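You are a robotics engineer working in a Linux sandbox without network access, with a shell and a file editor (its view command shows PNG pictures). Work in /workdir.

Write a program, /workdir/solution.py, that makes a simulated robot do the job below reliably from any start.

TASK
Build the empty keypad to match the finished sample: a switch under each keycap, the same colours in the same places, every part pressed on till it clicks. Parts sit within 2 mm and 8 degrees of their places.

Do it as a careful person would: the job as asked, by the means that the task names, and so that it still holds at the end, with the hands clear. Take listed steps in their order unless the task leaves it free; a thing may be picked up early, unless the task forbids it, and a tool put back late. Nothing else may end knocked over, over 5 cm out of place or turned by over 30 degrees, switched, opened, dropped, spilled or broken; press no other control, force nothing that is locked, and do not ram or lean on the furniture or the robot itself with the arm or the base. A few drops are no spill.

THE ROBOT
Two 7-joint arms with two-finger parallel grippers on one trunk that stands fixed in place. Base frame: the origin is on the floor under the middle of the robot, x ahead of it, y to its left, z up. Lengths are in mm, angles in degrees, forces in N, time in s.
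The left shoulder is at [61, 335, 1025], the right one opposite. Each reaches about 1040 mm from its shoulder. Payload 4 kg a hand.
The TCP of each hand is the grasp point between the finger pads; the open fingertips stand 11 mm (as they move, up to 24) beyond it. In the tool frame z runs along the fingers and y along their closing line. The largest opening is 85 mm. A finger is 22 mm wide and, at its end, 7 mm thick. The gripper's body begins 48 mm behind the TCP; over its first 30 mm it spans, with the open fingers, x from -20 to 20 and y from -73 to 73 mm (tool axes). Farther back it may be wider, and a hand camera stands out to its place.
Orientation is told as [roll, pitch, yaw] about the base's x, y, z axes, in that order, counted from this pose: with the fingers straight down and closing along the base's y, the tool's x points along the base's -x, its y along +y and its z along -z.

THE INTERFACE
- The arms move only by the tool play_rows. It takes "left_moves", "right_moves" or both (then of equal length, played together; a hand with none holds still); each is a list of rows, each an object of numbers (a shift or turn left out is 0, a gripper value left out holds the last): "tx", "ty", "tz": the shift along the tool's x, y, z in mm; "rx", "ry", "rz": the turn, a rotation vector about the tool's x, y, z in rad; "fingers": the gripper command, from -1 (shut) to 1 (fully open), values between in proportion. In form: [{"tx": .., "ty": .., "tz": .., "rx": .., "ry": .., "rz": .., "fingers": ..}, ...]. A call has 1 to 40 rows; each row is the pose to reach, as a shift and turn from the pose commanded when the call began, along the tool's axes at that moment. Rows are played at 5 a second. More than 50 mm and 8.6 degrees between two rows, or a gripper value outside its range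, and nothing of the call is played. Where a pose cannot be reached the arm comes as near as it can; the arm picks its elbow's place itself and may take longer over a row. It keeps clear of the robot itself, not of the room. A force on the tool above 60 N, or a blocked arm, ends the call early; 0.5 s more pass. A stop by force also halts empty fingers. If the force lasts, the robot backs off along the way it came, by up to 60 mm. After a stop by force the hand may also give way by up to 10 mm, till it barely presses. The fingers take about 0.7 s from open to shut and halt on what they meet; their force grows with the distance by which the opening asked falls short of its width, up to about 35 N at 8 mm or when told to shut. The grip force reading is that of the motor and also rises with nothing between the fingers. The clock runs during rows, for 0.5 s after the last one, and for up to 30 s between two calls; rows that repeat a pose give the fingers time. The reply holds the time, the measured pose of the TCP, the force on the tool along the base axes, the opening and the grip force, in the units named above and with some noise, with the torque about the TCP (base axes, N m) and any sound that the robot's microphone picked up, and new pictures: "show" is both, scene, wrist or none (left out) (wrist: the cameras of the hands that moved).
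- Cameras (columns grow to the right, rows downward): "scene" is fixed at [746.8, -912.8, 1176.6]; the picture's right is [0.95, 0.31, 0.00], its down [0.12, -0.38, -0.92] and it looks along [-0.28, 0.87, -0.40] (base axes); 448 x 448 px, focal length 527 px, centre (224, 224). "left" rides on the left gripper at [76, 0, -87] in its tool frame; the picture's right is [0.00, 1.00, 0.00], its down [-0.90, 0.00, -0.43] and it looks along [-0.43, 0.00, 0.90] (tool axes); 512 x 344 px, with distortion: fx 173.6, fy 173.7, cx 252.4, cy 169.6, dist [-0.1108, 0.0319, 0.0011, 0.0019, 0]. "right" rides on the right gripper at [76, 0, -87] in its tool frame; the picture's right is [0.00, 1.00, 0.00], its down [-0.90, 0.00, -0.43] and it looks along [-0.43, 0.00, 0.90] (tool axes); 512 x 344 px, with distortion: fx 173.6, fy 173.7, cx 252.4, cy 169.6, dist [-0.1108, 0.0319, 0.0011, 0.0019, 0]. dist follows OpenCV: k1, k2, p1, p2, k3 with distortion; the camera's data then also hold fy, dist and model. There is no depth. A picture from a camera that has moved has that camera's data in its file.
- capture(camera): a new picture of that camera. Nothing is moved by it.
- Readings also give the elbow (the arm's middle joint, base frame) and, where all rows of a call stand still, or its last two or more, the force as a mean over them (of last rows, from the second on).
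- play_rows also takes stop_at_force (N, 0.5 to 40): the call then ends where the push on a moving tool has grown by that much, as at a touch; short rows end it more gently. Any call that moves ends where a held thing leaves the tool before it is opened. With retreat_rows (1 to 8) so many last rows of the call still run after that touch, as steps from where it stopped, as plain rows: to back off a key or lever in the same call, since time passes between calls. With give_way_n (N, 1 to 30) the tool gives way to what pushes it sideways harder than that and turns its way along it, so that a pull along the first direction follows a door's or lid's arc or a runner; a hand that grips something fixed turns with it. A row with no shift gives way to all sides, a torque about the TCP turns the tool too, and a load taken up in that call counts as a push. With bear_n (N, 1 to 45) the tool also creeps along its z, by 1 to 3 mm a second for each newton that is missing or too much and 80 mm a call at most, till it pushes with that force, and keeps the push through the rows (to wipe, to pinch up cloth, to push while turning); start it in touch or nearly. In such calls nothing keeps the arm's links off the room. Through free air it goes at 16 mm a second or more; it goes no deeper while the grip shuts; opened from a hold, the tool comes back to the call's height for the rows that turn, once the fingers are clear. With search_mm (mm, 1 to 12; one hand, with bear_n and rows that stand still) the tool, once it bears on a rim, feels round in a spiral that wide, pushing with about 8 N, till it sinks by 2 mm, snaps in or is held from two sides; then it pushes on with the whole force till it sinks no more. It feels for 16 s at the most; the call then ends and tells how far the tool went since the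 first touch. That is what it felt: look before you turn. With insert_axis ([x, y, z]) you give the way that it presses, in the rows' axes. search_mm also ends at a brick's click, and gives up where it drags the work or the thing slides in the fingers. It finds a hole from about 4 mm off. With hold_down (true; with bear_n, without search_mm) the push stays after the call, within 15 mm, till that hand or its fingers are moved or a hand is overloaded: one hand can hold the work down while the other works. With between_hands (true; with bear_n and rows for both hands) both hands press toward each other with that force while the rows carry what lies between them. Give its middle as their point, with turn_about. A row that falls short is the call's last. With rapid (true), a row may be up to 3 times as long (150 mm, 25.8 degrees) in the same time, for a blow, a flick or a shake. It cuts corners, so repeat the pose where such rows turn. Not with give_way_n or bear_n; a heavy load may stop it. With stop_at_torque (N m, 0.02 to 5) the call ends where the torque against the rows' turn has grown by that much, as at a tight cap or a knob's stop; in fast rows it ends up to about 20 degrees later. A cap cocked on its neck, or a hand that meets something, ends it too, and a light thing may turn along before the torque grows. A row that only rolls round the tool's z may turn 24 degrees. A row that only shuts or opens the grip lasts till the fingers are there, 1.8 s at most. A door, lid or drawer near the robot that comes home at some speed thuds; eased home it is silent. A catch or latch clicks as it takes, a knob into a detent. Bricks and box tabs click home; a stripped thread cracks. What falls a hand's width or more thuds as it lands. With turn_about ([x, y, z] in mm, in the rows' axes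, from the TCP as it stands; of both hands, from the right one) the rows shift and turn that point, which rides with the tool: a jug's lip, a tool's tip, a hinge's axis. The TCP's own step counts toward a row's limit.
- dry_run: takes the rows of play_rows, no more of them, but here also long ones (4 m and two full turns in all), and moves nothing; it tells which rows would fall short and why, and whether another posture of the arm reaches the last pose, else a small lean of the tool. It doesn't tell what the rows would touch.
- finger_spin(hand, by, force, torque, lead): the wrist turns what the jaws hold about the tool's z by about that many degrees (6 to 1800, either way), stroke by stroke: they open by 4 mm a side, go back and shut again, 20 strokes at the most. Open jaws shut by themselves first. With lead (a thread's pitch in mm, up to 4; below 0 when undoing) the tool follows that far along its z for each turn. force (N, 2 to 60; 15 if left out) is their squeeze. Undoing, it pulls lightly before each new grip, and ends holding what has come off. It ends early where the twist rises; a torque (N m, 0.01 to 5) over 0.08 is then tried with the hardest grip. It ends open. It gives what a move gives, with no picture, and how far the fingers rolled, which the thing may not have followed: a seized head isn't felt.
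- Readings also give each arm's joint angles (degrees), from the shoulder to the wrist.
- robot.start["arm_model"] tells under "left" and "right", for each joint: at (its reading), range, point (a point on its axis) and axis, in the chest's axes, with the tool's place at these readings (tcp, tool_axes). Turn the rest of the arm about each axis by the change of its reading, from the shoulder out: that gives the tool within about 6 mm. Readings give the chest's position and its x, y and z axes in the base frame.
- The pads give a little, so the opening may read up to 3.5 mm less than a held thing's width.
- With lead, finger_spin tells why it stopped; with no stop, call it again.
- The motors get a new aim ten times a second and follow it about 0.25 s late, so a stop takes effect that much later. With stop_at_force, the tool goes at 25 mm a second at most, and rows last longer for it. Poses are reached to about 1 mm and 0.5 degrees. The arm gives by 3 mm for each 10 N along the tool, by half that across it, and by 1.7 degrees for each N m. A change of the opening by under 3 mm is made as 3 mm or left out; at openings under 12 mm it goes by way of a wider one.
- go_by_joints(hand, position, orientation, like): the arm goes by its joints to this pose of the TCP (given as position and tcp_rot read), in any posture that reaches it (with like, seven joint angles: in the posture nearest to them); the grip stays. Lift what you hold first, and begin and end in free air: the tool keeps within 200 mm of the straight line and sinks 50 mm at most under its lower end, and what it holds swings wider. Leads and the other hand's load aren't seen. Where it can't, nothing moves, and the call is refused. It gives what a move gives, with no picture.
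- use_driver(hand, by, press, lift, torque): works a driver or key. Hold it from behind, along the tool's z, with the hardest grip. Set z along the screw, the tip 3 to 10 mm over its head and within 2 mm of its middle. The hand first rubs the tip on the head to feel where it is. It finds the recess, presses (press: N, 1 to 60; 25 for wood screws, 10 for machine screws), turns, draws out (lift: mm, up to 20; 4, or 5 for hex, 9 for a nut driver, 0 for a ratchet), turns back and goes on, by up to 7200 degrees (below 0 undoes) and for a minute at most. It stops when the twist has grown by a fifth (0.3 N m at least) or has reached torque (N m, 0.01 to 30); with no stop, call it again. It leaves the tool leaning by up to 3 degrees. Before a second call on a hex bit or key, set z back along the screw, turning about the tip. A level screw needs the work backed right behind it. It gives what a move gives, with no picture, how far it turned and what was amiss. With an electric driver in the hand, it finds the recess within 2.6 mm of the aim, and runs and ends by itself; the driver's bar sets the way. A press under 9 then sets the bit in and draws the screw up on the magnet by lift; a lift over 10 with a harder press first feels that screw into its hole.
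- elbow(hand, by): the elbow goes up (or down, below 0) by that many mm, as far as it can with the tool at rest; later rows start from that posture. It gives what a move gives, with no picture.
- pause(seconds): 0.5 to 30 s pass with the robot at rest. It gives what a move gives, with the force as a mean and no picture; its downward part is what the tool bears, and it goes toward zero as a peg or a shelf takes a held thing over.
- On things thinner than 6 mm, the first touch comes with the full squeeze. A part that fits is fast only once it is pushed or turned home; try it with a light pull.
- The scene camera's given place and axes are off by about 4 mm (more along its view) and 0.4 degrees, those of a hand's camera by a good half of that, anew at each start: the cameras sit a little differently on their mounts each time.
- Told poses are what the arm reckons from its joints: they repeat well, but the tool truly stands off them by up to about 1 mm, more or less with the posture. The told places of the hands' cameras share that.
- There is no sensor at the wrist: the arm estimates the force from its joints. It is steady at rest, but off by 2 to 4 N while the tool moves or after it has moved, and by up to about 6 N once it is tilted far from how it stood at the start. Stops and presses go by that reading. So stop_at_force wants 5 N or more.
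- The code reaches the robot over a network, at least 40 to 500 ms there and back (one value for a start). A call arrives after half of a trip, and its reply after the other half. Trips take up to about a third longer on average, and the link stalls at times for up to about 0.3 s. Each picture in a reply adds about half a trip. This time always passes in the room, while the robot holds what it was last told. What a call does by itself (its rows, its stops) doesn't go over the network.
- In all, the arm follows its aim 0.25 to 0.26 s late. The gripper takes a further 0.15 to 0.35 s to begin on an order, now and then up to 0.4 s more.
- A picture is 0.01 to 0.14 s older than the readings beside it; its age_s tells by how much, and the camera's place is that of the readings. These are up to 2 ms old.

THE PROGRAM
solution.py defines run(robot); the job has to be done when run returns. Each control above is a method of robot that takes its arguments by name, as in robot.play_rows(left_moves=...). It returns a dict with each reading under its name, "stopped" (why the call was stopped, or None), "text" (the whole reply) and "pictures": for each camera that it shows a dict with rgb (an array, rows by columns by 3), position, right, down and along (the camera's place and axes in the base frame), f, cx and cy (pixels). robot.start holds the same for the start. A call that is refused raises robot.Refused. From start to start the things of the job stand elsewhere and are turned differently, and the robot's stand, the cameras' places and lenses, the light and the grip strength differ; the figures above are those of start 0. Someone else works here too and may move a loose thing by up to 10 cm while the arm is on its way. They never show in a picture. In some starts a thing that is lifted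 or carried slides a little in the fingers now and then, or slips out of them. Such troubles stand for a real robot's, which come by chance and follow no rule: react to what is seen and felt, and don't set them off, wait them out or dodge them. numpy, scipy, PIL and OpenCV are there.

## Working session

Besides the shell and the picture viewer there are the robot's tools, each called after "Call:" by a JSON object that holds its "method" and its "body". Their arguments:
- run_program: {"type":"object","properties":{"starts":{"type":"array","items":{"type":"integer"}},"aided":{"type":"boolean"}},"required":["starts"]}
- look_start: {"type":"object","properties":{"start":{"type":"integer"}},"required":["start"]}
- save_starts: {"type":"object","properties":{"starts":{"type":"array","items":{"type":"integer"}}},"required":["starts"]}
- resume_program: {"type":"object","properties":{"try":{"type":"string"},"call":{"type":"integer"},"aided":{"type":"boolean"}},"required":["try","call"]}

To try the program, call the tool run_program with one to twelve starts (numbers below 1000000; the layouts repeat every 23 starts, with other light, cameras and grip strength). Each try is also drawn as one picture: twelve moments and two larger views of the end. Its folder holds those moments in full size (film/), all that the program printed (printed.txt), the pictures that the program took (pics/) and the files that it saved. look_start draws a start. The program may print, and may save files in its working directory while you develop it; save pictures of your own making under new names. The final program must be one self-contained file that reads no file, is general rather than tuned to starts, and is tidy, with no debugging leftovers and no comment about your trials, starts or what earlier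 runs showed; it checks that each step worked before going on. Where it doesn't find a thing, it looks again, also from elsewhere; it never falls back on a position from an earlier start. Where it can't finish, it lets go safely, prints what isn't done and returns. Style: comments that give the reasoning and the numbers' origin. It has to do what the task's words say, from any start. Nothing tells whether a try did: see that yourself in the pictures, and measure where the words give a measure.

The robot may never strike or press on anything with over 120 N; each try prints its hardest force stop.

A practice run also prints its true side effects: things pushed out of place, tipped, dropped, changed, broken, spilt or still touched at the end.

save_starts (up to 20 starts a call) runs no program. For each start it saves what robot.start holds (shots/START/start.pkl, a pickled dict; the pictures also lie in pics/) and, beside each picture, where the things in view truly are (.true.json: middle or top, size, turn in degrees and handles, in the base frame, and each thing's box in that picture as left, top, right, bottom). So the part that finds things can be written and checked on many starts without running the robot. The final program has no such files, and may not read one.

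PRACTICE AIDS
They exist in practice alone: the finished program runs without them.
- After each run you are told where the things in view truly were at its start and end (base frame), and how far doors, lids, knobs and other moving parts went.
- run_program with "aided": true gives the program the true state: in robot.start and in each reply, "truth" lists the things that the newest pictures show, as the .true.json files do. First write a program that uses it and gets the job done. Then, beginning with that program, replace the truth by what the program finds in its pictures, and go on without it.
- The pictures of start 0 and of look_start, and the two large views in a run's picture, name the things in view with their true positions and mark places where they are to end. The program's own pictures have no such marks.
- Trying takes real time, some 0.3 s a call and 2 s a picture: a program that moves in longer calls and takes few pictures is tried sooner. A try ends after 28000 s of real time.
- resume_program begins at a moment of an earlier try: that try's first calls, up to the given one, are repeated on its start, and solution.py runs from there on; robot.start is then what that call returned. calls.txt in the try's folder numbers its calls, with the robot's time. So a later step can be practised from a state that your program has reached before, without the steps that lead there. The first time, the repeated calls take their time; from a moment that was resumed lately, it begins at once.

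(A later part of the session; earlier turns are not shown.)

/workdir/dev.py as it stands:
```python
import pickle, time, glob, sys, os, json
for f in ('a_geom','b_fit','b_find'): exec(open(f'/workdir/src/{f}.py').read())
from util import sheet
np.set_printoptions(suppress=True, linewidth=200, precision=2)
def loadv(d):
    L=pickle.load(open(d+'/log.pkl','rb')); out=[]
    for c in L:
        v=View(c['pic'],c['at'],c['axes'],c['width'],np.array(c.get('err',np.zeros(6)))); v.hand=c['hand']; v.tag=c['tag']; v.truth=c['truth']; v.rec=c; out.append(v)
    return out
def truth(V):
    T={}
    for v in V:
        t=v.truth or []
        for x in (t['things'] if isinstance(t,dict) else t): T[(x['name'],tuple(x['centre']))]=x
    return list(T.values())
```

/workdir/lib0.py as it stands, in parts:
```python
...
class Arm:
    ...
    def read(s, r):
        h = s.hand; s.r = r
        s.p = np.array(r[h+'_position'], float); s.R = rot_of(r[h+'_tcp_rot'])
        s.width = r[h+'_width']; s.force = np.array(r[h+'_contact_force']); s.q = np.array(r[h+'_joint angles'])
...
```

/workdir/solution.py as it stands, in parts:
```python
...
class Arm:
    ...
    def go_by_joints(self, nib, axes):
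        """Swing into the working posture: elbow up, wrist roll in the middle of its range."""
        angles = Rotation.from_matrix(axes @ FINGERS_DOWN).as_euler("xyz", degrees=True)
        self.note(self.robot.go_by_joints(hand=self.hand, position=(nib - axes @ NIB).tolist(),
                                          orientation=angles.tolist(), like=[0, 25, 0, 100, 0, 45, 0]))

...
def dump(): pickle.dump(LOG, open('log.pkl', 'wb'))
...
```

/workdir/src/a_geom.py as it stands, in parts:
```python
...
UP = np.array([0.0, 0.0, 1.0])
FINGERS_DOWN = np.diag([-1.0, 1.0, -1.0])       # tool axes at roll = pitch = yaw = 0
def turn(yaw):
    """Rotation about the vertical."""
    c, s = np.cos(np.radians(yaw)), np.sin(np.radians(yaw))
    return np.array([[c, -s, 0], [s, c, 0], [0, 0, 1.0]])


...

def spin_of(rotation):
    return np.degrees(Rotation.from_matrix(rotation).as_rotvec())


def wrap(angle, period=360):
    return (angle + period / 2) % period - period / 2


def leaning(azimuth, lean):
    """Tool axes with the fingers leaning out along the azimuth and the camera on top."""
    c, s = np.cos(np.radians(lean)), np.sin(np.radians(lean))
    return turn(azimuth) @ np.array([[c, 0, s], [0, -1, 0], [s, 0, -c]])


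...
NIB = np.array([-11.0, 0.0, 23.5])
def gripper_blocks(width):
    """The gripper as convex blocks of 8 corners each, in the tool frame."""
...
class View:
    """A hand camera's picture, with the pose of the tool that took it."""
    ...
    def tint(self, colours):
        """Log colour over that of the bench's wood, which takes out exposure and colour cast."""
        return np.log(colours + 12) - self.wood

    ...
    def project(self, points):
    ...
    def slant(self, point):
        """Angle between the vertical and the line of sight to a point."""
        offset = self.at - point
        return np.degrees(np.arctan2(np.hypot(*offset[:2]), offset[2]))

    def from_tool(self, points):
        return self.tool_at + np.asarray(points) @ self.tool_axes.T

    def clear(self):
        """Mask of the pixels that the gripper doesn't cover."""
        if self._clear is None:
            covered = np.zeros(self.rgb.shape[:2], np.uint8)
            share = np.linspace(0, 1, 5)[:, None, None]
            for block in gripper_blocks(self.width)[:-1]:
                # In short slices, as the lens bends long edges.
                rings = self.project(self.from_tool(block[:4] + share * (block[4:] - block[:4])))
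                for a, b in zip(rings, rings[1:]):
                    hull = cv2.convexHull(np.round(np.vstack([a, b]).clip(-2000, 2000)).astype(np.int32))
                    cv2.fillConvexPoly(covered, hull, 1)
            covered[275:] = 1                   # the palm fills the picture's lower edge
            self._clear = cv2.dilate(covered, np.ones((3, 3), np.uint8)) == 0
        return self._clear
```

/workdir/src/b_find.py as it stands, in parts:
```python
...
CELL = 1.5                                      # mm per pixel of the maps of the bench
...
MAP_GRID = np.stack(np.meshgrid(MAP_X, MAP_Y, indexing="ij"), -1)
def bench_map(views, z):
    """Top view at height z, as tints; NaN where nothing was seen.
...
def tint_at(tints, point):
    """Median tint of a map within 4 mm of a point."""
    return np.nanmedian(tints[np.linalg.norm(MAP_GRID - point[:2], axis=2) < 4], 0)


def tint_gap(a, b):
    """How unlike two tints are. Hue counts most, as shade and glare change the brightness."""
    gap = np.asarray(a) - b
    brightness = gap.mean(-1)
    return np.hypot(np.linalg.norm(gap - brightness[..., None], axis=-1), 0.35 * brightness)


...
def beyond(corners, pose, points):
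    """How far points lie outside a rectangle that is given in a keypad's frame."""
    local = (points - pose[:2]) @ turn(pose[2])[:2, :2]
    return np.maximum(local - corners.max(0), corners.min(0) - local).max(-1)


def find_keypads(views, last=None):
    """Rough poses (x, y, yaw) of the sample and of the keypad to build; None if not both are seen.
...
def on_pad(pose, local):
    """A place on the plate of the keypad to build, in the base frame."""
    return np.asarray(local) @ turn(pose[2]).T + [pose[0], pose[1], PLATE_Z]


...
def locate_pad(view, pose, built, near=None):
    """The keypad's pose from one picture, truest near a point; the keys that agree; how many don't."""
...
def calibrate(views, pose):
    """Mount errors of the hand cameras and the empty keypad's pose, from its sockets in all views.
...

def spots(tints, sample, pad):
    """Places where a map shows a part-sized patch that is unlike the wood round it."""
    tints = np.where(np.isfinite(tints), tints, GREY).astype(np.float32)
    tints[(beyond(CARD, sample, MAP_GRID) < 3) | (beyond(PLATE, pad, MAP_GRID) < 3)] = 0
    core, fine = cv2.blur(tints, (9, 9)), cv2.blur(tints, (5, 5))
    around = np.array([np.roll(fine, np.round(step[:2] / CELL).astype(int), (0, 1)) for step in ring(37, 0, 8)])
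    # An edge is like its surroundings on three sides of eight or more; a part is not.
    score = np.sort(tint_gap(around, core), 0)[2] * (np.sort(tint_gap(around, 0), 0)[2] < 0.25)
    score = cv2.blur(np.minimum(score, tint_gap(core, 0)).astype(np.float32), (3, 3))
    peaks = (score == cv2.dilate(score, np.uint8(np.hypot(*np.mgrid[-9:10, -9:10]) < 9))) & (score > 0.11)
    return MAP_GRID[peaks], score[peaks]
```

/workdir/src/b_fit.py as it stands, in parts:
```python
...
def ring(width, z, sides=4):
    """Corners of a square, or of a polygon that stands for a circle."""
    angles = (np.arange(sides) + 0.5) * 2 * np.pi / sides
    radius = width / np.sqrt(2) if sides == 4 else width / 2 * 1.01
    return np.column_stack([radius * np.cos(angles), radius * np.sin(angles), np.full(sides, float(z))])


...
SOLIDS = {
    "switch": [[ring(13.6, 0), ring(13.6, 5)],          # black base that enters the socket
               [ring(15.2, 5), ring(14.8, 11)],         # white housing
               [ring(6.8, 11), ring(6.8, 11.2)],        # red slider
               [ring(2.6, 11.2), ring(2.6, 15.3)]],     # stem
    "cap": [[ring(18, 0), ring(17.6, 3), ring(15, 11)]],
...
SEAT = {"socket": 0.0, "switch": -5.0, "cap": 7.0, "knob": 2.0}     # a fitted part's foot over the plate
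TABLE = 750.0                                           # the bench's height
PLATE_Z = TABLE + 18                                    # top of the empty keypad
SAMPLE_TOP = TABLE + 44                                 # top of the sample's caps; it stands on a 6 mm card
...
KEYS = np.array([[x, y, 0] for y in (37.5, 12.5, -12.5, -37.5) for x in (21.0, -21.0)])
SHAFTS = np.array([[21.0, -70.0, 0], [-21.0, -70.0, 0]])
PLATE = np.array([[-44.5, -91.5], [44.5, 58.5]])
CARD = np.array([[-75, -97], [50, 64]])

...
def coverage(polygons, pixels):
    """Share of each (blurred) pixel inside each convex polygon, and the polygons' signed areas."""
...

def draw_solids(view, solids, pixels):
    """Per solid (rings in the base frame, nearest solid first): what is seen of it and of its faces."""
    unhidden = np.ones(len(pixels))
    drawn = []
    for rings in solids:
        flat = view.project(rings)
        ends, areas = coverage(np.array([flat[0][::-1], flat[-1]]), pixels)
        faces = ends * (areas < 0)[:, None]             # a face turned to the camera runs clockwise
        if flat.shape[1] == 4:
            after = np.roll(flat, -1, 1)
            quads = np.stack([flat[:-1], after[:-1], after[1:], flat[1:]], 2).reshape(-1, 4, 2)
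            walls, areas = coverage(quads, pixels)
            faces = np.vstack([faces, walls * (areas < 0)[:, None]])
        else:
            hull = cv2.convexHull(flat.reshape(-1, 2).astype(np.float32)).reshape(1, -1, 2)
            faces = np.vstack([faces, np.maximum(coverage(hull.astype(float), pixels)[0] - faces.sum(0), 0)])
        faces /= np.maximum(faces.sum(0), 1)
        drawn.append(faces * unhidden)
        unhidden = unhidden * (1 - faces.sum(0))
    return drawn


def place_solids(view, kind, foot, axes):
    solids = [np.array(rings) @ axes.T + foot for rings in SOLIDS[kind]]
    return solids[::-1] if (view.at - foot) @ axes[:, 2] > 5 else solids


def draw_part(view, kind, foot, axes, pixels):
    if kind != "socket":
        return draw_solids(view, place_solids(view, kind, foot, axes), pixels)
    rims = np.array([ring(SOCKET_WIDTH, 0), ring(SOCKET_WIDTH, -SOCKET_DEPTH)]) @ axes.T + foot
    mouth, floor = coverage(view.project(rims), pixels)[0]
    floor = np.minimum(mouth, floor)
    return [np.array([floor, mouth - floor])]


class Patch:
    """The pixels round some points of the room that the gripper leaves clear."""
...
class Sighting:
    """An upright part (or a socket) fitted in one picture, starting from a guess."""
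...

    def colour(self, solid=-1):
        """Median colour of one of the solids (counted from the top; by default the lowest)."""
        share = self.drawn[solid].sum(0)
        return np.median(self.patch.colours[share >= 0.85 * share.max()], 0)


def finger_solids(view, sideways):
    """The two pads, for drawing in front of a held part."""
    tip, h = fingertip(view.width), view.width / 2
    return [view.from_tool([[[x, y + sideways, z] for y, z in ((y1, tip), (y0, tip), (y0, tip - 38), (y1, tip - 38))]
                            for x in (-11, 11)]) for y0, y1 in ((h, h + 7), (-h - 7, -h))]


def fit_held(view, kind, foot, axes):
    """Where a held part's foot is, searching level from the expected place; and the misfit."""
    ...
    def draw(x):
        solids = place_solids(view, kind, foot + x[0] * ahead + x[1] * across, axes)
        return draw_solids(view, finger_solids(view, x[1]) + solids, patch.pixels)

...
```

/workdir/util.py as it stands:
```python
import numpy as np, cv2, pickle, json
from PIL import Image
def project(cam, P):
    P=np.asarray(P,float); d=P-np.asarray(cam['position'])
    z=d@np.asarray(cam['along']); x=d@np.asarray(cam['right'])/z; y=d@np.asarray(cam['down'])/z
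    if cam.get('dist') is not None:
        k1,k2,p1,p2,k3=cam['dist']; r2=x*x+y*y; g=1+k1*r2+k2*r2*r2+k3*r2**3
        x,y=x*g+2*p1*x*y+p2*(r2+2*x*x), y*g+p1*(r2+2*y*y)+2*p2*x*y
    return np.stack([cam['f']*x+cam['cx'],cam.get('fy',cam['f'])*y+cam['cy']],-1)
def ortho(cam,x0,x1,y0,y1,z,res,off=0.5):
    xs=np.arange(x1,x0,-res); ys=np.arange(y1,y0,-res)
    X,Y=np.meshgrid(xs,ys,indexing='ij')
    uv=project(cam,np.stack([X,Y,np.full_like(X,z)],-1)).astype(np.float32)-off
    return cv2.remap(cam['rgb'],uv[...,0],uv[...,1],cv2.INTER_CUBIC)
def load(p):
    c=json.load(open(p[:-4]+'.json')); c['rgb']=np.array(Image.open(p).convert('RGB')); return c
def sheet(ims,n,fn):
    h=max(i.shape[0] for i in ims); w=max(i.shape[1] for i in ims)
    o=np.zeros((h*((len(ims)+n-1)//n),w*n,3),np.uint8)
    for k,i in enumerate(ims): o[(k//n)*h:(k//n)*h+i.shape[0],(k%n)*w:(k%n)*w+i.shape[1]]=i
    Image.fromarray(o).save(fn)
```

```bash
cd /workdir; python3 - <<'EOF'
p='/workdir/src/b_find.py'; s=open(p).read()
s=s[:s.index('def spots(')]+'''def disc(radius):
    """A round mask for the maps; the radius in mm."""
    steps = np.arange(-int(radius / CELL), int(radius / CELL) + 1) * CELL
    return np.uint8(np.hypot(steps, steps[:, None]) <= radius)


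def spots(tints, sample, pad):
    """Places where a map shows a part-sized patch that is unlike the wood round it."""
    odd = np.clip(np.nan_to_num(tint_gap(tints, 0), nan=1) / 0.35, 0, 1).astype(np.float32)
    keypads = (beyond(CARD, sample, MAP_GRID) < 3) | (beyond(PLATE, pad, MAP_GRID) < 3)
    odd[keypads] = 1
    small = cv2.morphologyEx(odd, cv2.MORPH_TOPHAT, disc(18))      # drops the floor and all large things
    score = cv2.filter2D(small, -1, np.float32(disc(8)) / disc(8).sum())
    peaks = (score == cv2.dilate(score, disc(13))) & (score > 0.22)
    return MAP_GRID[peaks], score[peaks]
'''
open(p,'w').write(s)
EOF
cat > t_i.py <<'EOF'
from dev import *
for st in (0,2,3):
    V=loadv(f'runs/007_start{st}'); S=[v for v in V if v.tag!='cal']; T=truth(V)
    r=find_keypads(S); pose,err=calibrate({h:[v for v in V if v.hand==h] for h in('left','right')},r[1]); r=find_keypads(S,[r[0],pose])
    M=bench_map(S,761); P,sc=spots(M,r[0],pose); t=time.time()
    real=np.array([min(np.linalg.norm(t['centre'][:2]-p) for t in T)<8 for p in P])
    print(real.sum(), np.sort(sc[real])[:6], np.sort(sc[~real])[::-1])
EOF
export OMP_NUM_THREADS=1; python3 t_i.py 2>&1 | grep -v Warn
```

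```text
16 [0.57 0.64 0.64 0.67 0.7  0.7 ] [0.93 0.81 0.63 0.45 0.42 0.4  0.35 0.35 0.31 0.3  0.29 0.27 0.27 0.26 0.25]
16 [0.47 0.53 0.59 0.59 0.6  0.64] [0.81 0.67 0.62 0.61 0.36 0.32 0.32 0.29 0.28 0.25 0.24 0.23 0.22]
24 [0.38 0.45 0.51 0.56 0.57 0.57] [0.97 0.65 0.59 0.37 0.36 0.35 0.3  0.29 0.28 0.28 0.27 0.26 0.24 0.24 0.24 0.23]
```

```bash
cd /workdir; python3 - <<'EOF'
p='/workdir/src/b_find.py'; s=open(p).read()
s=s.replace('''    return MAP_GRID[peaks], score[peaks]
''','''    return MAP_GRID[peaks][np.argsort(-score[peaks])]


class Part:
    """A loose part on the bench."""

    def __init__(self, kind, foot, yaw, tint, misfit=0.0):
        self.kind, self.foot, self.yaw, self.tint, self.misfit = kind, foot, yaw, tint, misfit


def identify(views, foot):
    """The part that stands near this place, from the three steepest views of it; or None."""
    views = [view for view in sorted(views, key=lambda view: view.slant(foot))
             if view.slant(foot) < 50 and Patch(view, ring(22, 5) + foot, 4).seen > 0.9][:3]
    found = []
    for kind in SOLIDS:
        seen = []
        for view in views:
            seen.append(Sighting(view, kind, foot, (0,) if kind == "knob" else (0, 45)))
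            if min(s.misfit for s in seen) > 0.55:
                break
        seen = sorted((s for s in seen if s.misfit < 0.55), key=lambda s: s.misfit)
        if not seen or len(seen) < len(views) - 1:
            continue
        if kind == "switch":
            # Its four solids fit any square thing; what tells a switch is its red slider.
            redness = np.mean([s.tint(2) - s.tint(1) for s in seen], 0)
            if redness[0] - redness[1] < 0.12:
                continue
        feet = np.array([s.foot for s in seen])
        # Views agree on the place only if the shape's height is right.
        misfit = np.mean([s.misfit for s in seen]) + 0.03 * feet.std(0).sum() + 0.1 * (len(views) - len(seen))
        found.append(Part(kind, feet.mean(0), seen[0].yaw, np.median([s.tint() for s in seen], 0), misfit))
    return min((part for part in found if part.misfit < 0.5), key=lambda part: part.misfit, default=None)


def find_parts(views, sample, pad):
    parts, tried = [], []
    for spot in spots(bench_map(views, TABLE + 11), sample, pad):
        if all(np.linalg.norm(spot - other) > 10 for other in tried):
            part = identify(views, np.r_[spot, TABLE])
            if part and all(np.linalg.norm(part.foot - other.foot) > 10 for other in parts):
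                parts.append(part)
            tried.append(spot)
    return parts
''')
open(p,'w').write(s)
p='/workdir/src/b_fit.py'; s=open(p).read()
a=s.index('    def colour(self'); b=s.index('def finger_solids')
s=s[:a]+'''    def tint(self, solid=0):
        """Median tint of one of the solids, counted from the foot."""
        share = self.drawn[solid].sum(0)
        return self.view.tint(np.median(self.patch.colours[share >= 0.85 * share.max()], 0))


'''+s[b:]
a=s.index('def draw_solids'); b=s.index('def draw_part')
s=s[:a]+'''def draw_solids(view, solids, pixels, in_front=0):
    """Per solid (rings in the base frame): what is seen of each of its faces.

    Nearer solids hide farther ones, and the first in_front of them hide all others."""
    unhidden = np.ones(len(pixels))
    drawn = [None] * len(solids)
    for k in sorted(range(len(solids)),
                    key=lambda k: (k >= in_front) * np.linalg.norm(solids[k].mean((0, 1)) - view.at)):
        flat = view.project(solids[k])
        ends, areas = coverage(np.array([flat[0][::-1], flat[-1]]), pixels)
        faces = ends * (areas < 0)[:, None]             # a face turned to the camera runs clockwise
        if flat.shape[1] == 4:
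            after = np.roll(flat, -1, 1)
            quads = np.stack([flat[:-1], after[:-1], after[1:], flat[1:]], 2).reshape(-1, 4, 2)
            walls, areas = coverage(quads, pixels)
            faces = np.vstack([faces, walls * (areas < 0)[:, None]])
        else:
            hull = cv2.convexHull(flat.reshape(-1, 2).astype(np.float32)).reshape(1, -1, 2)
            faces = np.vstack([faces, np.maximum(coverage(hull.astype(float), pixels)[0] - faces.sum(0), 0)])
        faces /= np.maximum(faces.sum(0), 1)
        drawn[k] = faces * unhidden
        unhidden = unhidden * (1 - faces.sum(0))
    return drawn


def place_solids(kind, foot, axes):
    return [np.array(rings) @ axes.T + foot for rings in SOLIDS[kind]]


'''+s[b:]
s=s.replace('place_solids(view, kind','place_solids(kind').replace('+ solids, patch.pixels)','+ solids, patch.pixels, in_front=2)')
s=s.replace('''SHAFTS = np.array([[21.0, -70.0, 0], [-21.0, -70.0, 0]])
''','''SHAFTS = np.array([[21.0, -70.0, 0], [-21.0, -70.0, 0]])
PLACES = np.vstack([KEYS, SHAFTS])
''').replace('''CARD = np''','''FITTINGS = np.array([[-32, -81], [32, 47.5]])
CARD = np''')
open(p,'w').write(s)
p='/workdir/src/a_geom.py'; s=open(p).read()
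s=s.replace('''            covered[275:] = 1 ''','''            if self.width < 25:                 # a part between the fingers
                cv2.circle(covered, np.round(self.project(self.from_tool(NIB))).astype(int).tolist(), 17, 1, -1)
            covered[275:] = 1 ''')
s=s.replace('''def spin_of(''','''def heading(azimuth):
    return turn(azimuth)[:, 0]


def spin_of(''')
open(p,'w').write(s)
EOF
cat > src/c_arm.py <<'EOF'


# ---------------------------------------------------------------------------- the arms

TRAVEL_Z = TABLE + 62       # of the nib: a held part then clears the sample's knobs by 5 mm or more


class Setback(Exception):
    """A step didn't work out; the job goes on after a new look at the bench."""


class Arm:
    """One arm: moves given for the nib of its fingers, its readings and its camera."""

    def __init__(self, robot, hand):
        self.robot, self.hand = robot, hand
        self.side = 1 if hand == "left" else -1
        self.mount_error = np.zeros(6)
        model = robot.start["arm_model"][hand]
        joints = np.array(model["point"])
        self.shoulder = np.array(robot.start["chest position"]) + [*joints[0, :2], joints[1, 2]]
        self.hand_length = np.linalg.norm(joints[5] - model["tcp"])
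        self.rest_at = np.array([440.0, 500.0 * self.side, 960.0])      # off the bench, out of the other's way
        self.azimuth, self.lean, self.resting = 0.0, 15.0, False
        self.clicks = 0
        self.note(robot.start)

    def note(self, reply):
        self.at = np.array(reply[self.hand + "_position"], float)
        self.axes = Rotation.from_euler("xyz", reply[self.hand + "_tcp_rot"], degrees=True).as_matrix() @ FINGERS_DOWN
        self.nib = self.at + self.axes @ NIB
        self.width = reply[self.hand + "_width"]
        self.force = np.array(reply[self.hand + "_contact_force"], float)
        self.stopped = reply["stopped"]
        self.clicks += any(line.startswith("heard") and ("snap" in line or "click" in line)
                           for line in reply["text"].splitlines())
        return reply

    def reaches(self, nib, azimuth, lean):
        wrist = nib - leaning(azimuth, lean) @ (NIB + [0, 0, self.hand_length]) - self.shoulder
        sideways = wrap(azimuth - np.degrees(np.arctan2(wrist[1], wrist[0])))
        # The elbow's range of 2 to 145 degrees puts the wrist 300 to 735 mm from the shoulder;
        # the wrist's ranges don't let the fingers point back at the robot.
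        return 325 < np.linalg.norm(wrist) < 727 and abs(sideways) < 125 and abs(azimuth) < 140

    def play(self, rows, **options):
        return self.note(self.robot.play_rows(**{self.hand + "_moves": rows}, **options))

    def rows_to(self, nib, azimuth, lean, step):
        """Rows that take the nib along a straight line while the tool turns evenly."""
        swing = np.array([azimuth - self.azimuth, lean - self.lean])
        count = int(max(1, np.linalg.norm(nib - self.nib) / step + 0.99, np.linalg.norm(swing) / 6 + 0.99))
        shares = np.arange(1, count + 1) / count
        if count > 2:                           # half steps at both ends start and stop it softly
            shares = np.r_[(np.arange(count) + 0.5) / count, 1]
        rows = []
        for share in shares:
            axes = leaning(*([self.azimuth, self.lean] + share * swing))
            at = self.nib + share * (nib - self.nib) - axes @ NIB
            values = np.r_[self.axes.T @ (at - self.at), np.radians(spin_of(self.axes.T @ axes))]
            rows.append(dict(zip(("tx", "ty", "tz", "rx", "ry", "rz"), values.tolist())))
        return rows

    def move(self, nib, azimuth=None, lean=None, width=None, step=30, **options):
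        """Move through free air; a setback if the hand doesn't get there."""
        nib = np.asarray(nib, float)
        azimuth, lean = self.azimuth if azimuth is None else azimuth, self.lean if lean is None else lean
        rows = self.rows_to(nib, azimuth, lean, step)
        if len(rows) > 40:                      # a call takes 40 rows at most
            self.move((self.nib + nib) / 2, (self.azimuth + azimuth) / 2, (self.lean + lean) / 2, width, step)
            return self.move(nib, azimuth, lean, width, step, **options)
        self.resting = False
        self.play(rows if width is None else [dict(row, fingers=width / 42.5 - 1) for row in rows], **options)
        # The tool's y is level in all poses used, so these two angles tell how it stands.
        self.azimuth = np.degrees(np.arctan2(self.axes[0, 1], -self.axes[1, 1]))
        self.lean = np.degrees(np.arctan2(self.axes[2, 0], -self.axes[2, 2]))
        miss = np.linalg.norm(np.r_[self.nib - nib, spin_of(self.axes.T @ leaning(azimuth, lean))])
        if self.stopped or miss > 5:
            raise Setback(f"the {self.hand} hand didn't get to {nib.round()}: {self.stopped or 'out of reach'}")
        self.azimuth, self.lean = azimuth, lean

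    def rise(self):
        if self.nib[2] < TRAVEL_Z - 3:
            self.move([*self.nib[:2], TRAVEL_Z], step=15)

    def travel(self, place, azimuth, lean, width=None, z=TRAVEL_Z):
        """Go over a place, keeping above all that stands on the bench."""
        self.rise()
        self.move([*place[:2], z], azimuth, lean, width)

    def shift(self, *offsets, **options):
        """Rows that shift the commanded pose by these offsets in the base frame."""
        self.play([dict(zip(("tx", "ty", "tz"), (self.axes.T @ offset).tolist())) for offset in offsets], **options)

    def settle(self, nib):
        """Bring the nib exactly over a point nearby.

        The arm ignores changes of under 1 mm, so each correction rides on a short hop."""
        for attempt in range(5):
            miss = nib - self.nib
            if np.hypot(*miss[:2]) < 0.3:
                break
            miss *= 1 if attempt == 0 else 0.7
            self.shift(miss + 4 * UP, miss, miss)

    def touch_down(self, depth):
        """Go straight down until the tool touches; tells whether it did."""
        self.free_force = self.force            # the reading's offset, while nothing is touched
        self.shift(*[-d * UP for d in np.linspace(0, depth, int(depth / 2) + 2)[1:]], stop_at_force=5)
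        return bool(self.stopped)

    def load(self):
        return self.force - self.free_force

    def bear(self, force, wiggle=0.0):
        """One step towards a purely vertical push of this many N.

        The arm is a spring of about 2.7 N/mm along its length and 1.25 N/mm across, so a push
        commanded straight down would also shove the loose keypad away."""
        along = (self.nib - self.shoulder) / np.linalg.norm(self.nib - self.shoulder)
        excess = (self.load() - force * UP) * [0.6, 0.6, 1]
        offset = excess / 1.25 + (1 / 2.7 - 1 / 1.25) * (excess @ along) * along
        circle = [offset + wiggle * heading(angle) for angle in range(0, 720, 90)] if wiggle else []
        self.shift(offset, *circle, offset, offset)

    def unload(self):
        for attempt in range(5):
            self.bear(0)
            if np.abs(self.load()).max() < 3:
                break

    def fingers(self, width):
        self.play([{"fingers": width / 42.5 - 1}])

    def look(self):
        """A picture at rest: it is up to 0.14 s older than the pose that comes with it."""
        reply = self.play([{}, {}], show="wrist")
        return View(reply["pictures"][self.hand], self.at, self.axes, self.width, self.mount_error)

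    def take_posture(self):
        """Swing into the working posture: elbow up, wrist roll in the middle of its range."""
        self.azimuth, self.lean, self.resting = 0.0, 15.0, True
        axes = leaning(self.azimuth, self.lean)
        angles = Rotation.from_matrix(axes @ FINGERS_DOWN).as_euler("xyz", degrees=True)
        self.note(self.robot.go_by_joints(hand=self.hand, position=(self.rest_at - axes @ NIB).tolist(),
                                          orientation=angles.tolist(), like=[0, 25, 0, 100, 0, 45, 0]))

    def rest(self):
        if not self.resting:
            self.rise()
            self.move(self.rest_at, 0, 15)
            self.take_posture()
EOF
cat > src/d_job.py <<'EOF'


# ---------------------------------------------------------------------------- the job

# With the fingers straight down the keypad is out of reach. At this lean it isn't, the fingers
# pass on both sides of a row of keys, and the camera looks straight down on the nib.
LEAN = 45

# Per kind, in mm: its width as the fingers read it and the nib's height over its foot; over the plate:
# the foot's height on first touch when the aim is off, the height under which it has entered,
# and the height of the face that is pressed.
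WIDTH = {"switch": 15.4, "cap": 17.6, "knob": 20.8}
GRIP = {"switch": 6.5, "cap": 2.2, "knob": 5.0}
RIM = {"switch": 0.0, "cap": 10.5, "knob": 15.0}
ENTERED = {"switch": -3.2, "cap": 6.9, "knob": 8.0}
FACE = {"switch": 7.0, "cap": 18.0, "knob": 19.0}

# Offsets of the aim for one try after another; the lead-ins catch a part from about 1 mm off.
NUDGES = [(0, 0), (0, 0), (0.8, 0), (-0.8, 0), (0, 0.8), (0, -0.8)]


def nib_for(foot, kind, azimuth, lean):
    """Where the nib goes to grip a part; the more upright the fingers, the farther behind its middle."""
    return foot + GRIP[kind] * UP - 11 * (1 - lean / LEAN) * heading(azimuth)


def gripper_points(width):
    """Points all over the gripper, from the nib, in the tool frame."""
    blocks = gripper_blocks(width)
    share = np.linspace(0, 1, 3)[:, None, None, None]
    faces = np.concatenate(blocks[:, ::2] + share * (blocks[:, 1::2] - blocks[:, ::2]))
    edges = np.concatenate(faces[:, ::2] + share * (faces[:, 1::2] - faces[:, ::2]))
    return (edges[:, 0] + np.linspace(0, 1, 7)[:, None, None] * (edges[:, 1] - edges[:, 0])).reshape(-1, 3) - NIB


class Job:
    def __init__(self, robot):
        self.robot = robot
        self.arms = [Arm(robot, "left"), Arm(robot, "right")]
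        self.sample = self.pad = self.wanted = None
        self.parts = []
        self.built = [None] * len(PLACES)       # the last part that clicked in at each place
        self.held = None                        # (arm, part) while a part is in a hand
        self.failed_grips = []                  # (hand, foot, azimuth, lean)
        self.refused = []                       # (place, tint): went on there, but wouldn't click

    # ------------------------------------------------------------------------ looking

    def use(self, arm):
        for other in self.arms:
            if other is not arm:
                other.rest()

    def survey(self, attempt):
        """Picture the whole bench, each time from slightly other places, and find all things anew."""
        dx, dy, z = [(0, 0, 85), (-25, 55, 100), (15, -45, 75)][attempt % 3]
        views = {}
        for arm in self.arms:
            self.use(arm)
            views[arm.hand] = []
            for x, y in ((510, 400), (510, 230), (510, 60), (665, 60), (665, 230), (665, 400)):
                arm.travel([x + dx, (y + dy) * arm.side], 0, 15, width=85, z=TABLE + z)
                views[arm.hand].append(arm.look())
        all_views = sum(views.values(), [])
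        poses = find_keypads(all_views, None if self.pad is None else [self.sample, self.pad])
        if poses is None:
            raise Setback("the two keypads are not to be seen")
        if self.pad is None:
            self.calibrate(views, poses[1])
            self.sample = find_keypads(all_views, [poses[0], self.pad])[0]
            colours = bench_map(all_views, SAMPLE_TOP)
            self.wanted = [tint_at(colours, place) for place in on_pad(self.sample, PLACES)]
        else:
            self.sample, self.pad = poses
        self.parts = find_parts(all_views, self.sample, self.pad)

    def calibrate(self, views, pad):
        """Add views of the empty keypad from other sides, which tell a camera's error from its place."""
        more = {hand: list(own) for hand, own in views.items()}
        for arm in self.arms[::-1]:
            self.use(arm)
            for azimuth, lean in ((arm.side * 45, 30), (0, 45), (-arm.side * 90, 45)):
                nib = np.r_[pad[:2], TABLE + 75] - 60 * heading(azimuth)
                for step in range(40):
                    if arm.reaches(nib, azimuth, lean):
                        arm.travel(nib, azimuth, lean, z=nib[2])
                        more[arm.hand].append(arm.look())
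                        break
                    nib[:2] += 0.02 * (arm.shoulder - nib)[:2]
        found = calibrate(more, pad)
        if found is None:
            raise Setback("the empty keypad's sockets are not seen well enough")
        self.pad = found[0]
        for arm in self.arms:
            arm.mount_error = found[1][arm.hand]

    # ------------------------------------------------------------------------ planning

    def open_places(self, kind):
        places = range(len(KEYS), len(PLACES)) if kind == "knob" else range(len(KEYS))
        return [k for k in places if self.built[k] == ("switch" if kind == "cap" else None)]

    def pairs(self, kind):
        """Which loose part may go to which open place."""
        parts, places = [part for part in self.parts if part.kind == kind], self.open_places(kind)
        if kind == "switch" or not parts or not places:
            return [(part, place) for part in parts for place in places]
        gaps = np.array([[tint_gap(part.tint, self.wanted[place]) + part.misfit / 4
                          + sum(k == place and tint_gap(part.tint, tint) < 0.1 for k, tint in self.refused) / 5
                          for place in places] for part in parts])
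        # Matching all at once settles near colours such as orange and red.
        return [(parts[i], places[j]) for i, j in zip(*linear_sum_assignment(np.minimum(gaps, 0.8)))
                if gaps[i, j] < 0.8]

    def clearance(self, nib, azimuth, lean, width, part):
        """The gripper's least distance from the keypads and the parts other than this one."""
        points = nib + gripper_points(width) @ leaning(azimuth, lean).T
        boxes = [(PLATE, self.pad, PLATE_Z), (FITTINGS, self.pad, PLATE_Z + 20), (CARD, self.sample, TABLE + 7),
                 (PLATE, self.sample, PLATE_Z + 7), (FITTINGS, self.sample, SAMPLE_TOP + 4)]
        boxes += [(np.array([[-10, -10], [10, 10]]), np.r_[other.foot[:2], other.yaw], TABLE + 18)
                  for other in self.parts if other is not part and np.linalg.norm(other.foot - nib) < 80]
        gap = min(np.maximum(beyond(box, pose, points[:, :2]), points[:, 2] - top).min() for box, pose, top in boxes)
        # Other people's things stand at the back of the bench, so the hand keeps to the front.
        return gap, max(0, points[:, 0].max() - self.pad[0] - 80)

    def grips(self, part, arms, leans, foot=None, yaw=None):
        """Ways to have the fingers round a part, the best first: (cost, arm, azimuth, lean, opening)."""
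        foot, yaw = (part.foot, part.yaw) if foot is None else (foot, yaw)
        ways = []
        for azimuth in wrap(yaw + np.arange(0, 360, 15 if part.kind == "knob" else 90)):
            for lean in leans:
                nib = nib_for(foot, part.kind, azimuth, lean)
                able = [arm for arm in arms
                        if arm.reaches(nib, azimuth, lean) and arm.reaches(np.r_[nib[:2], TRAVEL_Z], azimuth, lean)]
                for opening in WIDTH[part.kind] + np.array([12, 6]) if able else ():
                    gap, intrusion = self.clearance(nib, azimuth, lean, opening, part)
                    if gap > 2.5:
                        break
                for arm in able:
                    failures = sum(hand == arm.hand and np.linalg.norm(at - foot) < 10
                                   and abs(turned - azimuth) + abs(leant - lean) < 10
                                   for hand, at, turned, leant in self.failed_grips)
                    cost = (100 * max(0, 2.5 - gap) + 2 * max(0, 8 - gap) + 10 * intrusion + 60 * failures
                            + abs(azimuth + 50 * arm.side) / 10)
                    ways.append((cost, arm, azimuth, lean, opening))
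        return sorted(ways, key=lambda way: way[0])

    def approach(self, arm, place):
        """The azimuth, along the rows, from which this arm reaches a place; None if it doesn't."""
        site = on_pad(self.pad, PLACES[place])
        return next((azimuth for azimuth in wrap(self.pad[2] - arm.side * np.array([90, -90]))
                     if all(arm.reaches(site + z * UP, azimuth, LEAN) for z in (0, 45))), None)

    def free_spots(self, near, room, but=None):
        """Bare places on the front of the bench, the nearest first."""
        grid = MAP_GRID[::8, ::8].reshape(-1, 2)
        free = (grid[:, 0] > 545) & (grid[:, 0] < self.pad[0] + 40) & (np.abs(grid[:, 1]) < 330)
        free &= (beyond(PLATE, self.pad, grid) > room - 10) & (beyond(CARD, self.sample, grid) > room - 10)
        for part in self.parts:
            free &= (np.linalg.norm(grid - part.foot[:2], axis=1) > room) | (part is but)
        return [np.r_[spot, TABLE] for spot in sorted(grid[free], key=lambda spot: np.linalg.norm(spot - near[:2]))]

    def next_step(self):
        """Fit one part, or bring one within reach. Knobs go on before the caps hide the switches,
        which are the best landmarks."""
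        pairs = next(filter(None, map(self.pairs, ("switch", "knob", "cap"))), None)
        if pairs is None:
            raise Setback("the parts still needed are not to be seen")
        ways = {part: self.grips(part, self.arms, [LEAN]) for part in {part for part, place in pairs}}
        able = {place: [arm for arm in self.arms if self.approach(arm, place) is not None] for part, place in pairs}
        # Places that only one arm reaches get the first choice of parts; changing arms takes time.
        direct = [(way[0] + 30 * way[1].resting + 50 * len(able[place]) + part.misfit * 50 + place, part, place, way)
                  for part, place in pairs for way in ways[part] if way[1] in able[place] and way[0] < 50]
        if direct:
            part, place, way = min(direct, key=lambda choice: choice[0])[1:]
            if self.pick(part, way):
                self.install(place)
            return
        relays = [(way, part, place) for part, place in pairs if able[place]
                  for way in self.grips(part, self.arms, [LEAN, 30, 15, 0])[:1]]
        if not relays:
            raise Setback("the parts or places left are out of reach")
        way, part, place = min(relays, key=lambda choice: choice[0][0])
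        if self.pick(part, way):
            self.put_down(able[place])

    # ------------------------------------------------------------------------ handling

    def pick(self, part, way):
        """Look at the part from close by and lift it. False if it is not what it seemed."""
        arm, azimuth, lean = way[1:4]
        self.use(arm)
        self.failed_grips.append((arm.hand, part.foot, azimuth, lean))     # struck off again when it works
        arm.travel(nib_for(part.foot, part.kind, azimuth, lean), azimuth, lean, width=45)
        seen = identify([arm.look()], part.foot)
        if seen is None:
            raise Setback(f"a {part.kind} is no longer where it was")
        self.parts[self.parts.index(part)] = seen
        if seen.kind != part.kind or (seen.kind == "cap" and tint_gap(seen.tint, part.tint) > 0.35):
            return False
        seen.tint = part.tint                   # the median over several views is the truer one
        ways = self.grips(seen, [arm], [lean])
        if not ways:
            return False
        azimuth, lean, opening = min(ways, key=lambda way: abs(way[2] - azimuth))[2:]
        nib = nib_for(seen.foot, seen.kind, azimuth, lean)
        arm.move(nib + 22 * UP, azimuth, width=opening, step=15)
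        arm.move(nib, step=5, stop_at_force=8)
        arm.fingers(0)
        if abs(arm.width - WIDTH[seen.kind]) > 1.3:
            raise Setback(f"the fingers shut to {arm.width:.1f} mm on a {seen.kind}")
        self.parts.remove(seen)
        self.held, self.hang = (arm, seen), arm.nib[2] - TABLE      # hang: from the nib down to the foot
        self.failed_grips.pop()
        arm.rise()
        return True

    def check_grip(self):
        arm, part = self.held
        if arm.width < WIDTH[part.kind] - 4:
            self.held = None
            raise Setback(f"the {part.kind} slipped out")

    def put_down(self, takers):
        """Stand the held part on a bare spot where one of these arms can take it."""
        arm, part = self.held
        between = (arm.nib + np.r_[self.pad[0] - 120, self.pad[1], TABLE]) / 2
        for spot in self.free_spots(between, 45):
            mine, theirs = (self.grips(part, arms, [lean], spot, 0.0)
                            for arms, lean in (([arm], arm.lean), (takers, LEAN)))
            if mine and theirs and max(mine[0][0], theirs[0][0]) < 20:
                break
        else:
            raise Setback("there is no room to put a part down")
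        azimuth, lean, opening = mine[0][2:]
        nib = nib_for(spot, part.kind, azimuth, lean)
        arm.travel(nib, azimuth, lean)
        arm.move(nib + 12 * UP, step=15)
        arm.touch_down(20)
        self.check_grip()
        arm.fingers(opening)
        self.held = None
        self.parts.append(Part(part.kind, spot, 0.0, part.tint))
        arm.rise()

    def sight_held(self, place):
        """From the nib to the held part's foot, seen against bare wood with the hand turned as it will fit it."""
        arm, part = self.held
        site, azimuth = on_pad(self.pad, PLACES[place]), self.approach(arm, place)
        spot = next(spot for spot in self.free_spots(site, 36) if arm.reaches(np.r_[spot[:2], TRAVEL_Z], azimuth, LEAN))
        arm.travel(spot, azimuth, LEAN)
        view = arm.look()
        self.check_grip()
        foot, misfit = fit_held(view, part.kind, arm.nib - self.hang * UP, turn(azimuth))
        return foot - arm.nib

    def sight_place(self, arm, place):
        """Where a place is now: the keypad is loose. The picture is taken from just behind it,
        so that it shares the errors of the camera and the arm with that of the held part."""
        for behind in (26, 60):
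            azimuth, site = self.approach(arm, place), on_pad(self.pad, PLACES[place])
            arm.travel(site - behind * heading(azimuth), azimuth, LEAN)
            pose, agreed, others = locate_pad(arm.look(), self.pad, self.built, near=site)
            if len(agreed) >= 2 and others <= len(agreed) / 3:
                self.pad = pose
                return on_pad(pose, PLACES[place])
        raise Setback("the keypad is not where it was")

    def push(self, arm, forces, floor=0.0):
        """Push harder step by step until a click is heard, or the nib is down to the floor."""
        clicks = arm.clicks
        for force in forces:
            if arm.clicks > clicks or arm.nib[2] < floor:
                break
            arm.bear(force, wiggle=1.5 if force <= 12 else 0)

    def install(self, place):
        arm, part = self.held
        kind, clicks = part.kind, arm.clicks
        for nudge in NUDGES:
            to_foot = self.sight_held(place)
            site = self.sight_place(arm, place)
            over = site + [*nudge, RIM[kind] + 4] - to_foot
            arm.move([*over[:2], arm.nib[2]], self.approach(arm, place))
            arm.move(over, step=10)
            arm.settle(over)
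            arm.touch_down(RIM[kind] - SEAT[kind] + 12)
            self.check_grip()
            self.push(arm, [4, 7, 7, 10, 10, 13, 16], floor=PLATE_Z + SEAT[kind] + self.hang - 3.5)
            entered = arm.clicks > clicks or arm.nib[2] - self.hang < PLATE_Z + ENTERED[kind]
            arm.unload()
            if entered:
                break
        else:
            raise Setback(f"a {kind} would not go into its place")
        arm.fingers(WIDTH[kind] + 7)
        self.held = None
        if arm.clicks == clicks:
            self.press_home(arm, site + FACE[kind] * UP)
        if arm.clicks == clicks:
            self.refused.append((place, part.tint))
            self.take_off(arm, part, site)
            raise Setback(f"a {kind} went on but would not click")
        self.built[place] = kind
        arm.rise()

    def press_home(self, arm, face):
        """Press from above: the grip passes on only 15 to 25 N, and a click may take 45."""
        arm.move([*arm.nib[:2], face[2] + 12], step=8)
        arm.fingers(7)                          # the fingertips straddle a switch's stem
        arm.move(face + 8 * UP)
        arm.touch_down(14)
        self.push(arm, [*range(14, 52, 4), 52, 52])
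        arm.unload()

    def take_off(self, arm, part, site):
        nib = site + (SEAT[part.kind] + GRIP[part.kind] + 1) * UP
        arm.move([*site[:2], PLATE_Z + 28], step=8)
        arm.fingers(WIDTH[part.kind] + 8)
        arm.move(nib, step=5, stop_at_force=8)
        arm.fingers(0)
        self.held, self.hang = (arm, part), GRIP[part.kind]
        self.check_grip()

    def recover(self):
        """After a setback: nothing in the hands, and both clear of the bench."""
        if self.held:
            arm, part = self.held
            arm.play([{}] * 4)                  # time for the fingers to shut, if the part is gone
            self.check_grip()
            self.put_down(self.arms)
        for arm in self.arms:
            if arm.nib[2] < TRAVEL_Z - 3 and arm.width > 5:
                arm.fingers(arm.width + 4)
            arm.rise()

    def missing(self):
        return [f"{kind} {place + 1}" for kind in ("switch", "cap", "knob") for place in self.open_places(kind)]

    def build(self):
        for arm in self.arms:
            arm.take_posture()
        for attempt in range(12):
            try:
                self.recover()
                self.survey(attempt)
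                for step in range(60):
                    if not self.missing():
                        return
                    self.next_step()
            except (Setback, self.robot.Refused) as setback:
                print("Setback:", setback)


def run(robot):
    job = Job(robot)
    job.build()
    job.recover()
    for arm in job.arms:
        arm.rest()
    print("Not done: " + ", ".join(job.missing()) if job.missing() else "Done: every part clicked into its place.")
EOF
cat > src/z_dev.py <<'EOF'


# ---- development only
import pickle, traceback, time as _time
np.set_printoptions(suppress=True, linewidth=220, precision=2)
LOG = []; OUT = open('exp.txt', 'w'); CALLS = [0]
def P(*x): print(*x, file=OUT, flush=True)
_print = print
def print(*x, **k):
    _print(*x, **k)
    if 'file' not in k: _print('!!', *x, file=OUT, flush=True)
def hook(cls, name, before=None, after=None):
    f = getattr(cls, name) if cls else globals()[name]
    def g(*a, **k):
        if before: before(*a, **k)
        r = f(*a, **k)
        if after: after(r, *a, **k)
        return r
    if cls: setattr(cls, name, g)
    else: globals()[name] = g
def _noted(r, a, reply):
    a.reply = reply; CALLS[0] += 1
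    h = [l for l in reply['text'].splitlines() if l.startswith('heard') or (l.startswith('stopped') and 'as much as was asked' not in l)]
    if h: P('      [call %d t=%.0f]' % (CALLS[0]-2, reply['time_s']), h, a.nib, a.width)
hook(Arm, 'note', after=_noted)
def _looked(v, a):
    import sys
    r = a.reply; tag = sys._getframe(2).f_code.co_name
    LOG.append(dict(pic=r['pictures'][a.hand], width=a.width, hand=a.hand, tag=tag, truth=r.get('truth'), at=a.at, axes=a.axes, err=a.mount_error, built=list(JOB[0].built), pad=JOB[0].pad, call=CALLS[0]-2, held=JOB[0].held and JOB[0].held[1].kind, hang=getattr(JOB[0], 'hang', 0)))
hook(Arm, 'look', after=_looked)
JOB = [None]; SITE = [np.zeros(3)]
hook(Job, 'build', before=lambda j: JOB.__setitem__(0, j))
def _surveyed(r, j, n):
    P('survey', n, 'pad', j.pad, 'sample', j.sample, 'err', [a.mount_error for a in j.arms], 'call', CALLS[0]-2)
    for k in ('switch', 'cap', 'knob'): P('  ', k, ' '.join('(%.0f,%.0f %s%.2f)' % (*p.foot[:2], getattr(p, 'posture', '')[:1], p.misfit) for p in j.parts if p.kind == k))
hook(Job, 'survey', after=_surveyed)
hook(Job, 'pick', before=lambda j, p, w: P('pick', p.kind, p.foot[:2], '%.0f' % p.yaw, w[1].hand, 'cost %.0f az %.0f lean %.0f open %.0f' % (w[0], *w[2:5]), 'call', CALLS[0]-2, 'pic', len(LOG)),
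     after=lambda r, j, p, w: P('   picked', r, j.held and (j.held[1].foot-p.foot)[:2], j.held and '%.2f' % j.held[1].misfit, 'w', w[1].width, 'hang %.1f' % getattr(j, 'hang', 0)))
hook(Job, 'put_down', after=lambda r, j, *a, **k: P('   put down', j.parts[-1].foot))
hook(None, 'fit_held', after=lambda r, v, kind, foot, *a, **k: P('   held', (r[0]-foot), *['%.2f' % x for x in r[1:]]))
def _sited(r, j, a, place): SITE[0] = r; P('   place', place, 'pad', j.pad, LAST[0])
LAST = [None]
hook(None, 'locate_pad', after=lambda r, *a, **k: LAST.__setitem__(0, (len(r[1]), r[2], '%.2f' % max([s.misfit for s in r[1].values()] + [0]))))
hook(Job, 'sight_place', after=_sited)
OFF = [np.zeros(3)]
hook(Job, 'sight_held', after=lambda r, *a, **k: OFF.__setitem__(0, r))
def _st(a): return '%s F%s' % (np.round(a.nib + (OFF[0] if JOB[0].held else 0) - SITE[0], 1), np.round(a.load(), 0))
hook(Arm, 'touch_down', after=lambda r, a, d: P('    touch', _st(a)))
hook(Arm, 'bear', after=lambda r, a, f, **k: P('     bear', f, _st(a)))
_run = run
def run(robot):
    try: _run(robot)
    except Exception: P(traceback.format_exc()); raise
    finally:
        for c in LOG: c['pic'] = {k: v for k, v in c['pic'].items()}
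        pickle.dump(LOG, open('log.pkl', 'wb'))
EOF
cat > mk.sh <<'EOF'
cd /workdir
if [ "$1" = final ]; then cat src/a_geom.py src/b_fit.py src/b_find.py src/c_arm.py src/d_job.py > solution.py
else cat src/a_geom.py src/b_fit.py src/b_find.py src/c_arm.py src/d_job.py src/z_dev.py $1 > solution.py; fi
python3 -m py_compile solution.py
EOF
sh mk.sh
cat > t_i.py <<'EOF'
from dev import *
for st in (0,2,3):
    V=loadv(f'runs/007_start{st}'); S=[v for v in V if v.tag!='cal']; T=truth(V)
    r=find_keypads(S); pose,err=calibrate({h:[v for v in V if v.hand==h] for h in('left','right')},r[1]); r=find_keypads(S,[r[0],pose])
    t=time.time(); parts=find_parts(S,r[0],pose)
    for k in ('switch', 'cap', 'knob'): print('  ', k, ' '.join('(%.0f,%.0f %.2f)' % (*p.foot[:2], p.misfit) for p in parts if p.kind == k))
    print(time.time()-t)
EOF
export OMP_NUM_THREADS=1; python3 t_i.py 2>&1 | grep -v Warn
```

```text
   switch (671,241 0.19) (665,186 0.20) (739,257 0.15) (680,103 0.15) (727,128 0.15) (605,228 0.20) (626,62 0.23) (567,-85 0.18)
   cap (566,73 0.16) (713,-431 0.23) (581,-234 0.16) (592,-125 0.10) (534,-292 0.12) (517,-86 0.11) (562,-360 0.15) (536,-133 0.11)
   knob (543,-43 0.34) (609,-58 0.25)
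23.854188919067383
   switch (596,179 0.18) (737,200 0.16) (630,-57 0.17) (614,47 0.21) (741,150 0.20) (589,-68 0.17) (781,77 0.13) (785,260 0.12)
   cap (660,-117 0.11) (784,-271 0.12) (596,-255 0.11) (682,2 0.16) (592,-131 0.08) (590,-301 0.08) (780,15 0.05) (567,-459 0.15) (804,-513 0.49)
   knob (641,170 0.27) (623,129 0.18)
20.885643482208252
   switch (724,197 0.22) (640,159 0.20) (692,148 0.19) (625,221 0.18) (642,290 0.21) (795,146 0.16) (651,325 0.19) (733,395 0.18)
   cap (663,-122 0.09) (632,-267 0.14) (667,-9 0.11) (610,-191 0.09) (581,-126 0.14) (581,-259 0.15) (739,-124 0.12) (644,59 0.18)
   knob (651,105 0.25) (664,198 0.31)
25.642414331436157
```

Call:
{"method": "run_program", "body": {"starts": [0], "aided": true}}

```text
start 0: the program ran to its end; ended at 3791 s after 1750 calls; force stops 0; side effects: none; picture: runs/013_start0/film.png
truly, at the start (base frame, mm): key switch middle [663.0, 186.0, 758.0], turned 126.0 degrees; key switch middle [625.0, 62.0, 758.0], turned -24.0 degrees; key switch middle [604.0, 228.0, 758.0], turned -166.0 degrees; key switch middle [567.0, -84.0, 758.0], turned 75.0 degrees; key switch middle [738.0, 256.0, 758.0], turned 34.0 degrees; key switch middle [726.0, 128.0, 758.0], turned -101.0 degrees; key switch middle [679.0, 103.0, 758.0], turned 58.0 degrees; key switch middle [669.0, 241.0, 758.0], turned -128.0 degrees; green keycap middle [534.0, -291.0, 756.0], turned 92.0 degrees; white keycap middle [536.0, -133.0, 756.0], turned -171.0 degrees; red keycap middle [516.0, -86.0, 756.0], turned -87.0 degrees; blue keycap middle [592.0, -124.0, 756.0], turned -180.0 degrees; orange keycap middle [712.0, -430.0, 756.0], turned -83.0 degrees; purple keycap middle [581.0, -234.0, 756.0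], turned 27.0 degrees; yellow keycap middle [565.0, 74.0, 756.0], turned -60.0 degrees; black keycap middle [562.0, -359.0, 756.0], turned -24.0 degrees
truly, at the end (base frame, mm): key switch middle [712.0, -85.0, 771.0], turned -86.0 degrees; key switch middle [669.0, -63.0, 771.0], turned -176.0 degrees; key switch middle [670.0, -88.0, 771.0], turned 4.0 degrees; key switch middle [710.0, -60.0, 771.0], turned -176.0 degrees; key switch middle [665.0, -13.0, 771.0], turned 4.0 degrees; key switch middle [667.0, -38.0, 771.0], turned -176.0 degrees; green keycap middle [707.0, -10.0, 780.0], turned 94.0 degrees; white keycap middle [709.0, -35.0, 780.0], turned -176.0 degrees; red keycap middle [722.0, 39.0, 756.0], turned -89.0 degrees; blue keycap middle [712.0, -85.0, 780.0], turned -86.0 degrees; orange keycap middle [600.0, -8.0, 756.0], turned 90.0 degrees; purple keycap middle [581.0, -234.0, 756.0], turned 27.0 degrees; yellow keycap middle [564.0, -57.0, 756.0], turned 0.0 degrees; black keycap middle [612.0, -56.0, 756.0], turned -89.0 degrees; gold knob middle [715.0, -118.0, 779.0], turned -174.0 degrees; silver knob middle [673.0, -121.0, 779.0], turned -120.0 degrees
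Setback: a knob is no longer where it was
Setback: a cap would not go into its place
Setback: a cap would not go into its place
Setback: the right hand didn't get to [720.  40. 812.]: stopped in row 5 (right hand): the held thing left the tool; the commanded pose is now the measured one
Setback: the cap slipped out
Setback: a cap would not go into its place
Setback: a cap would not go into its place
Setback: the keypad is not where it was
Setback: a cap would not go into its place
Setback: a cap would not go into its place
Setback: the keypad is not where it was
Setback: a cap would not go into its place
Not done: cap 2, cap 4, cap 5, cap 6, cap 8
```

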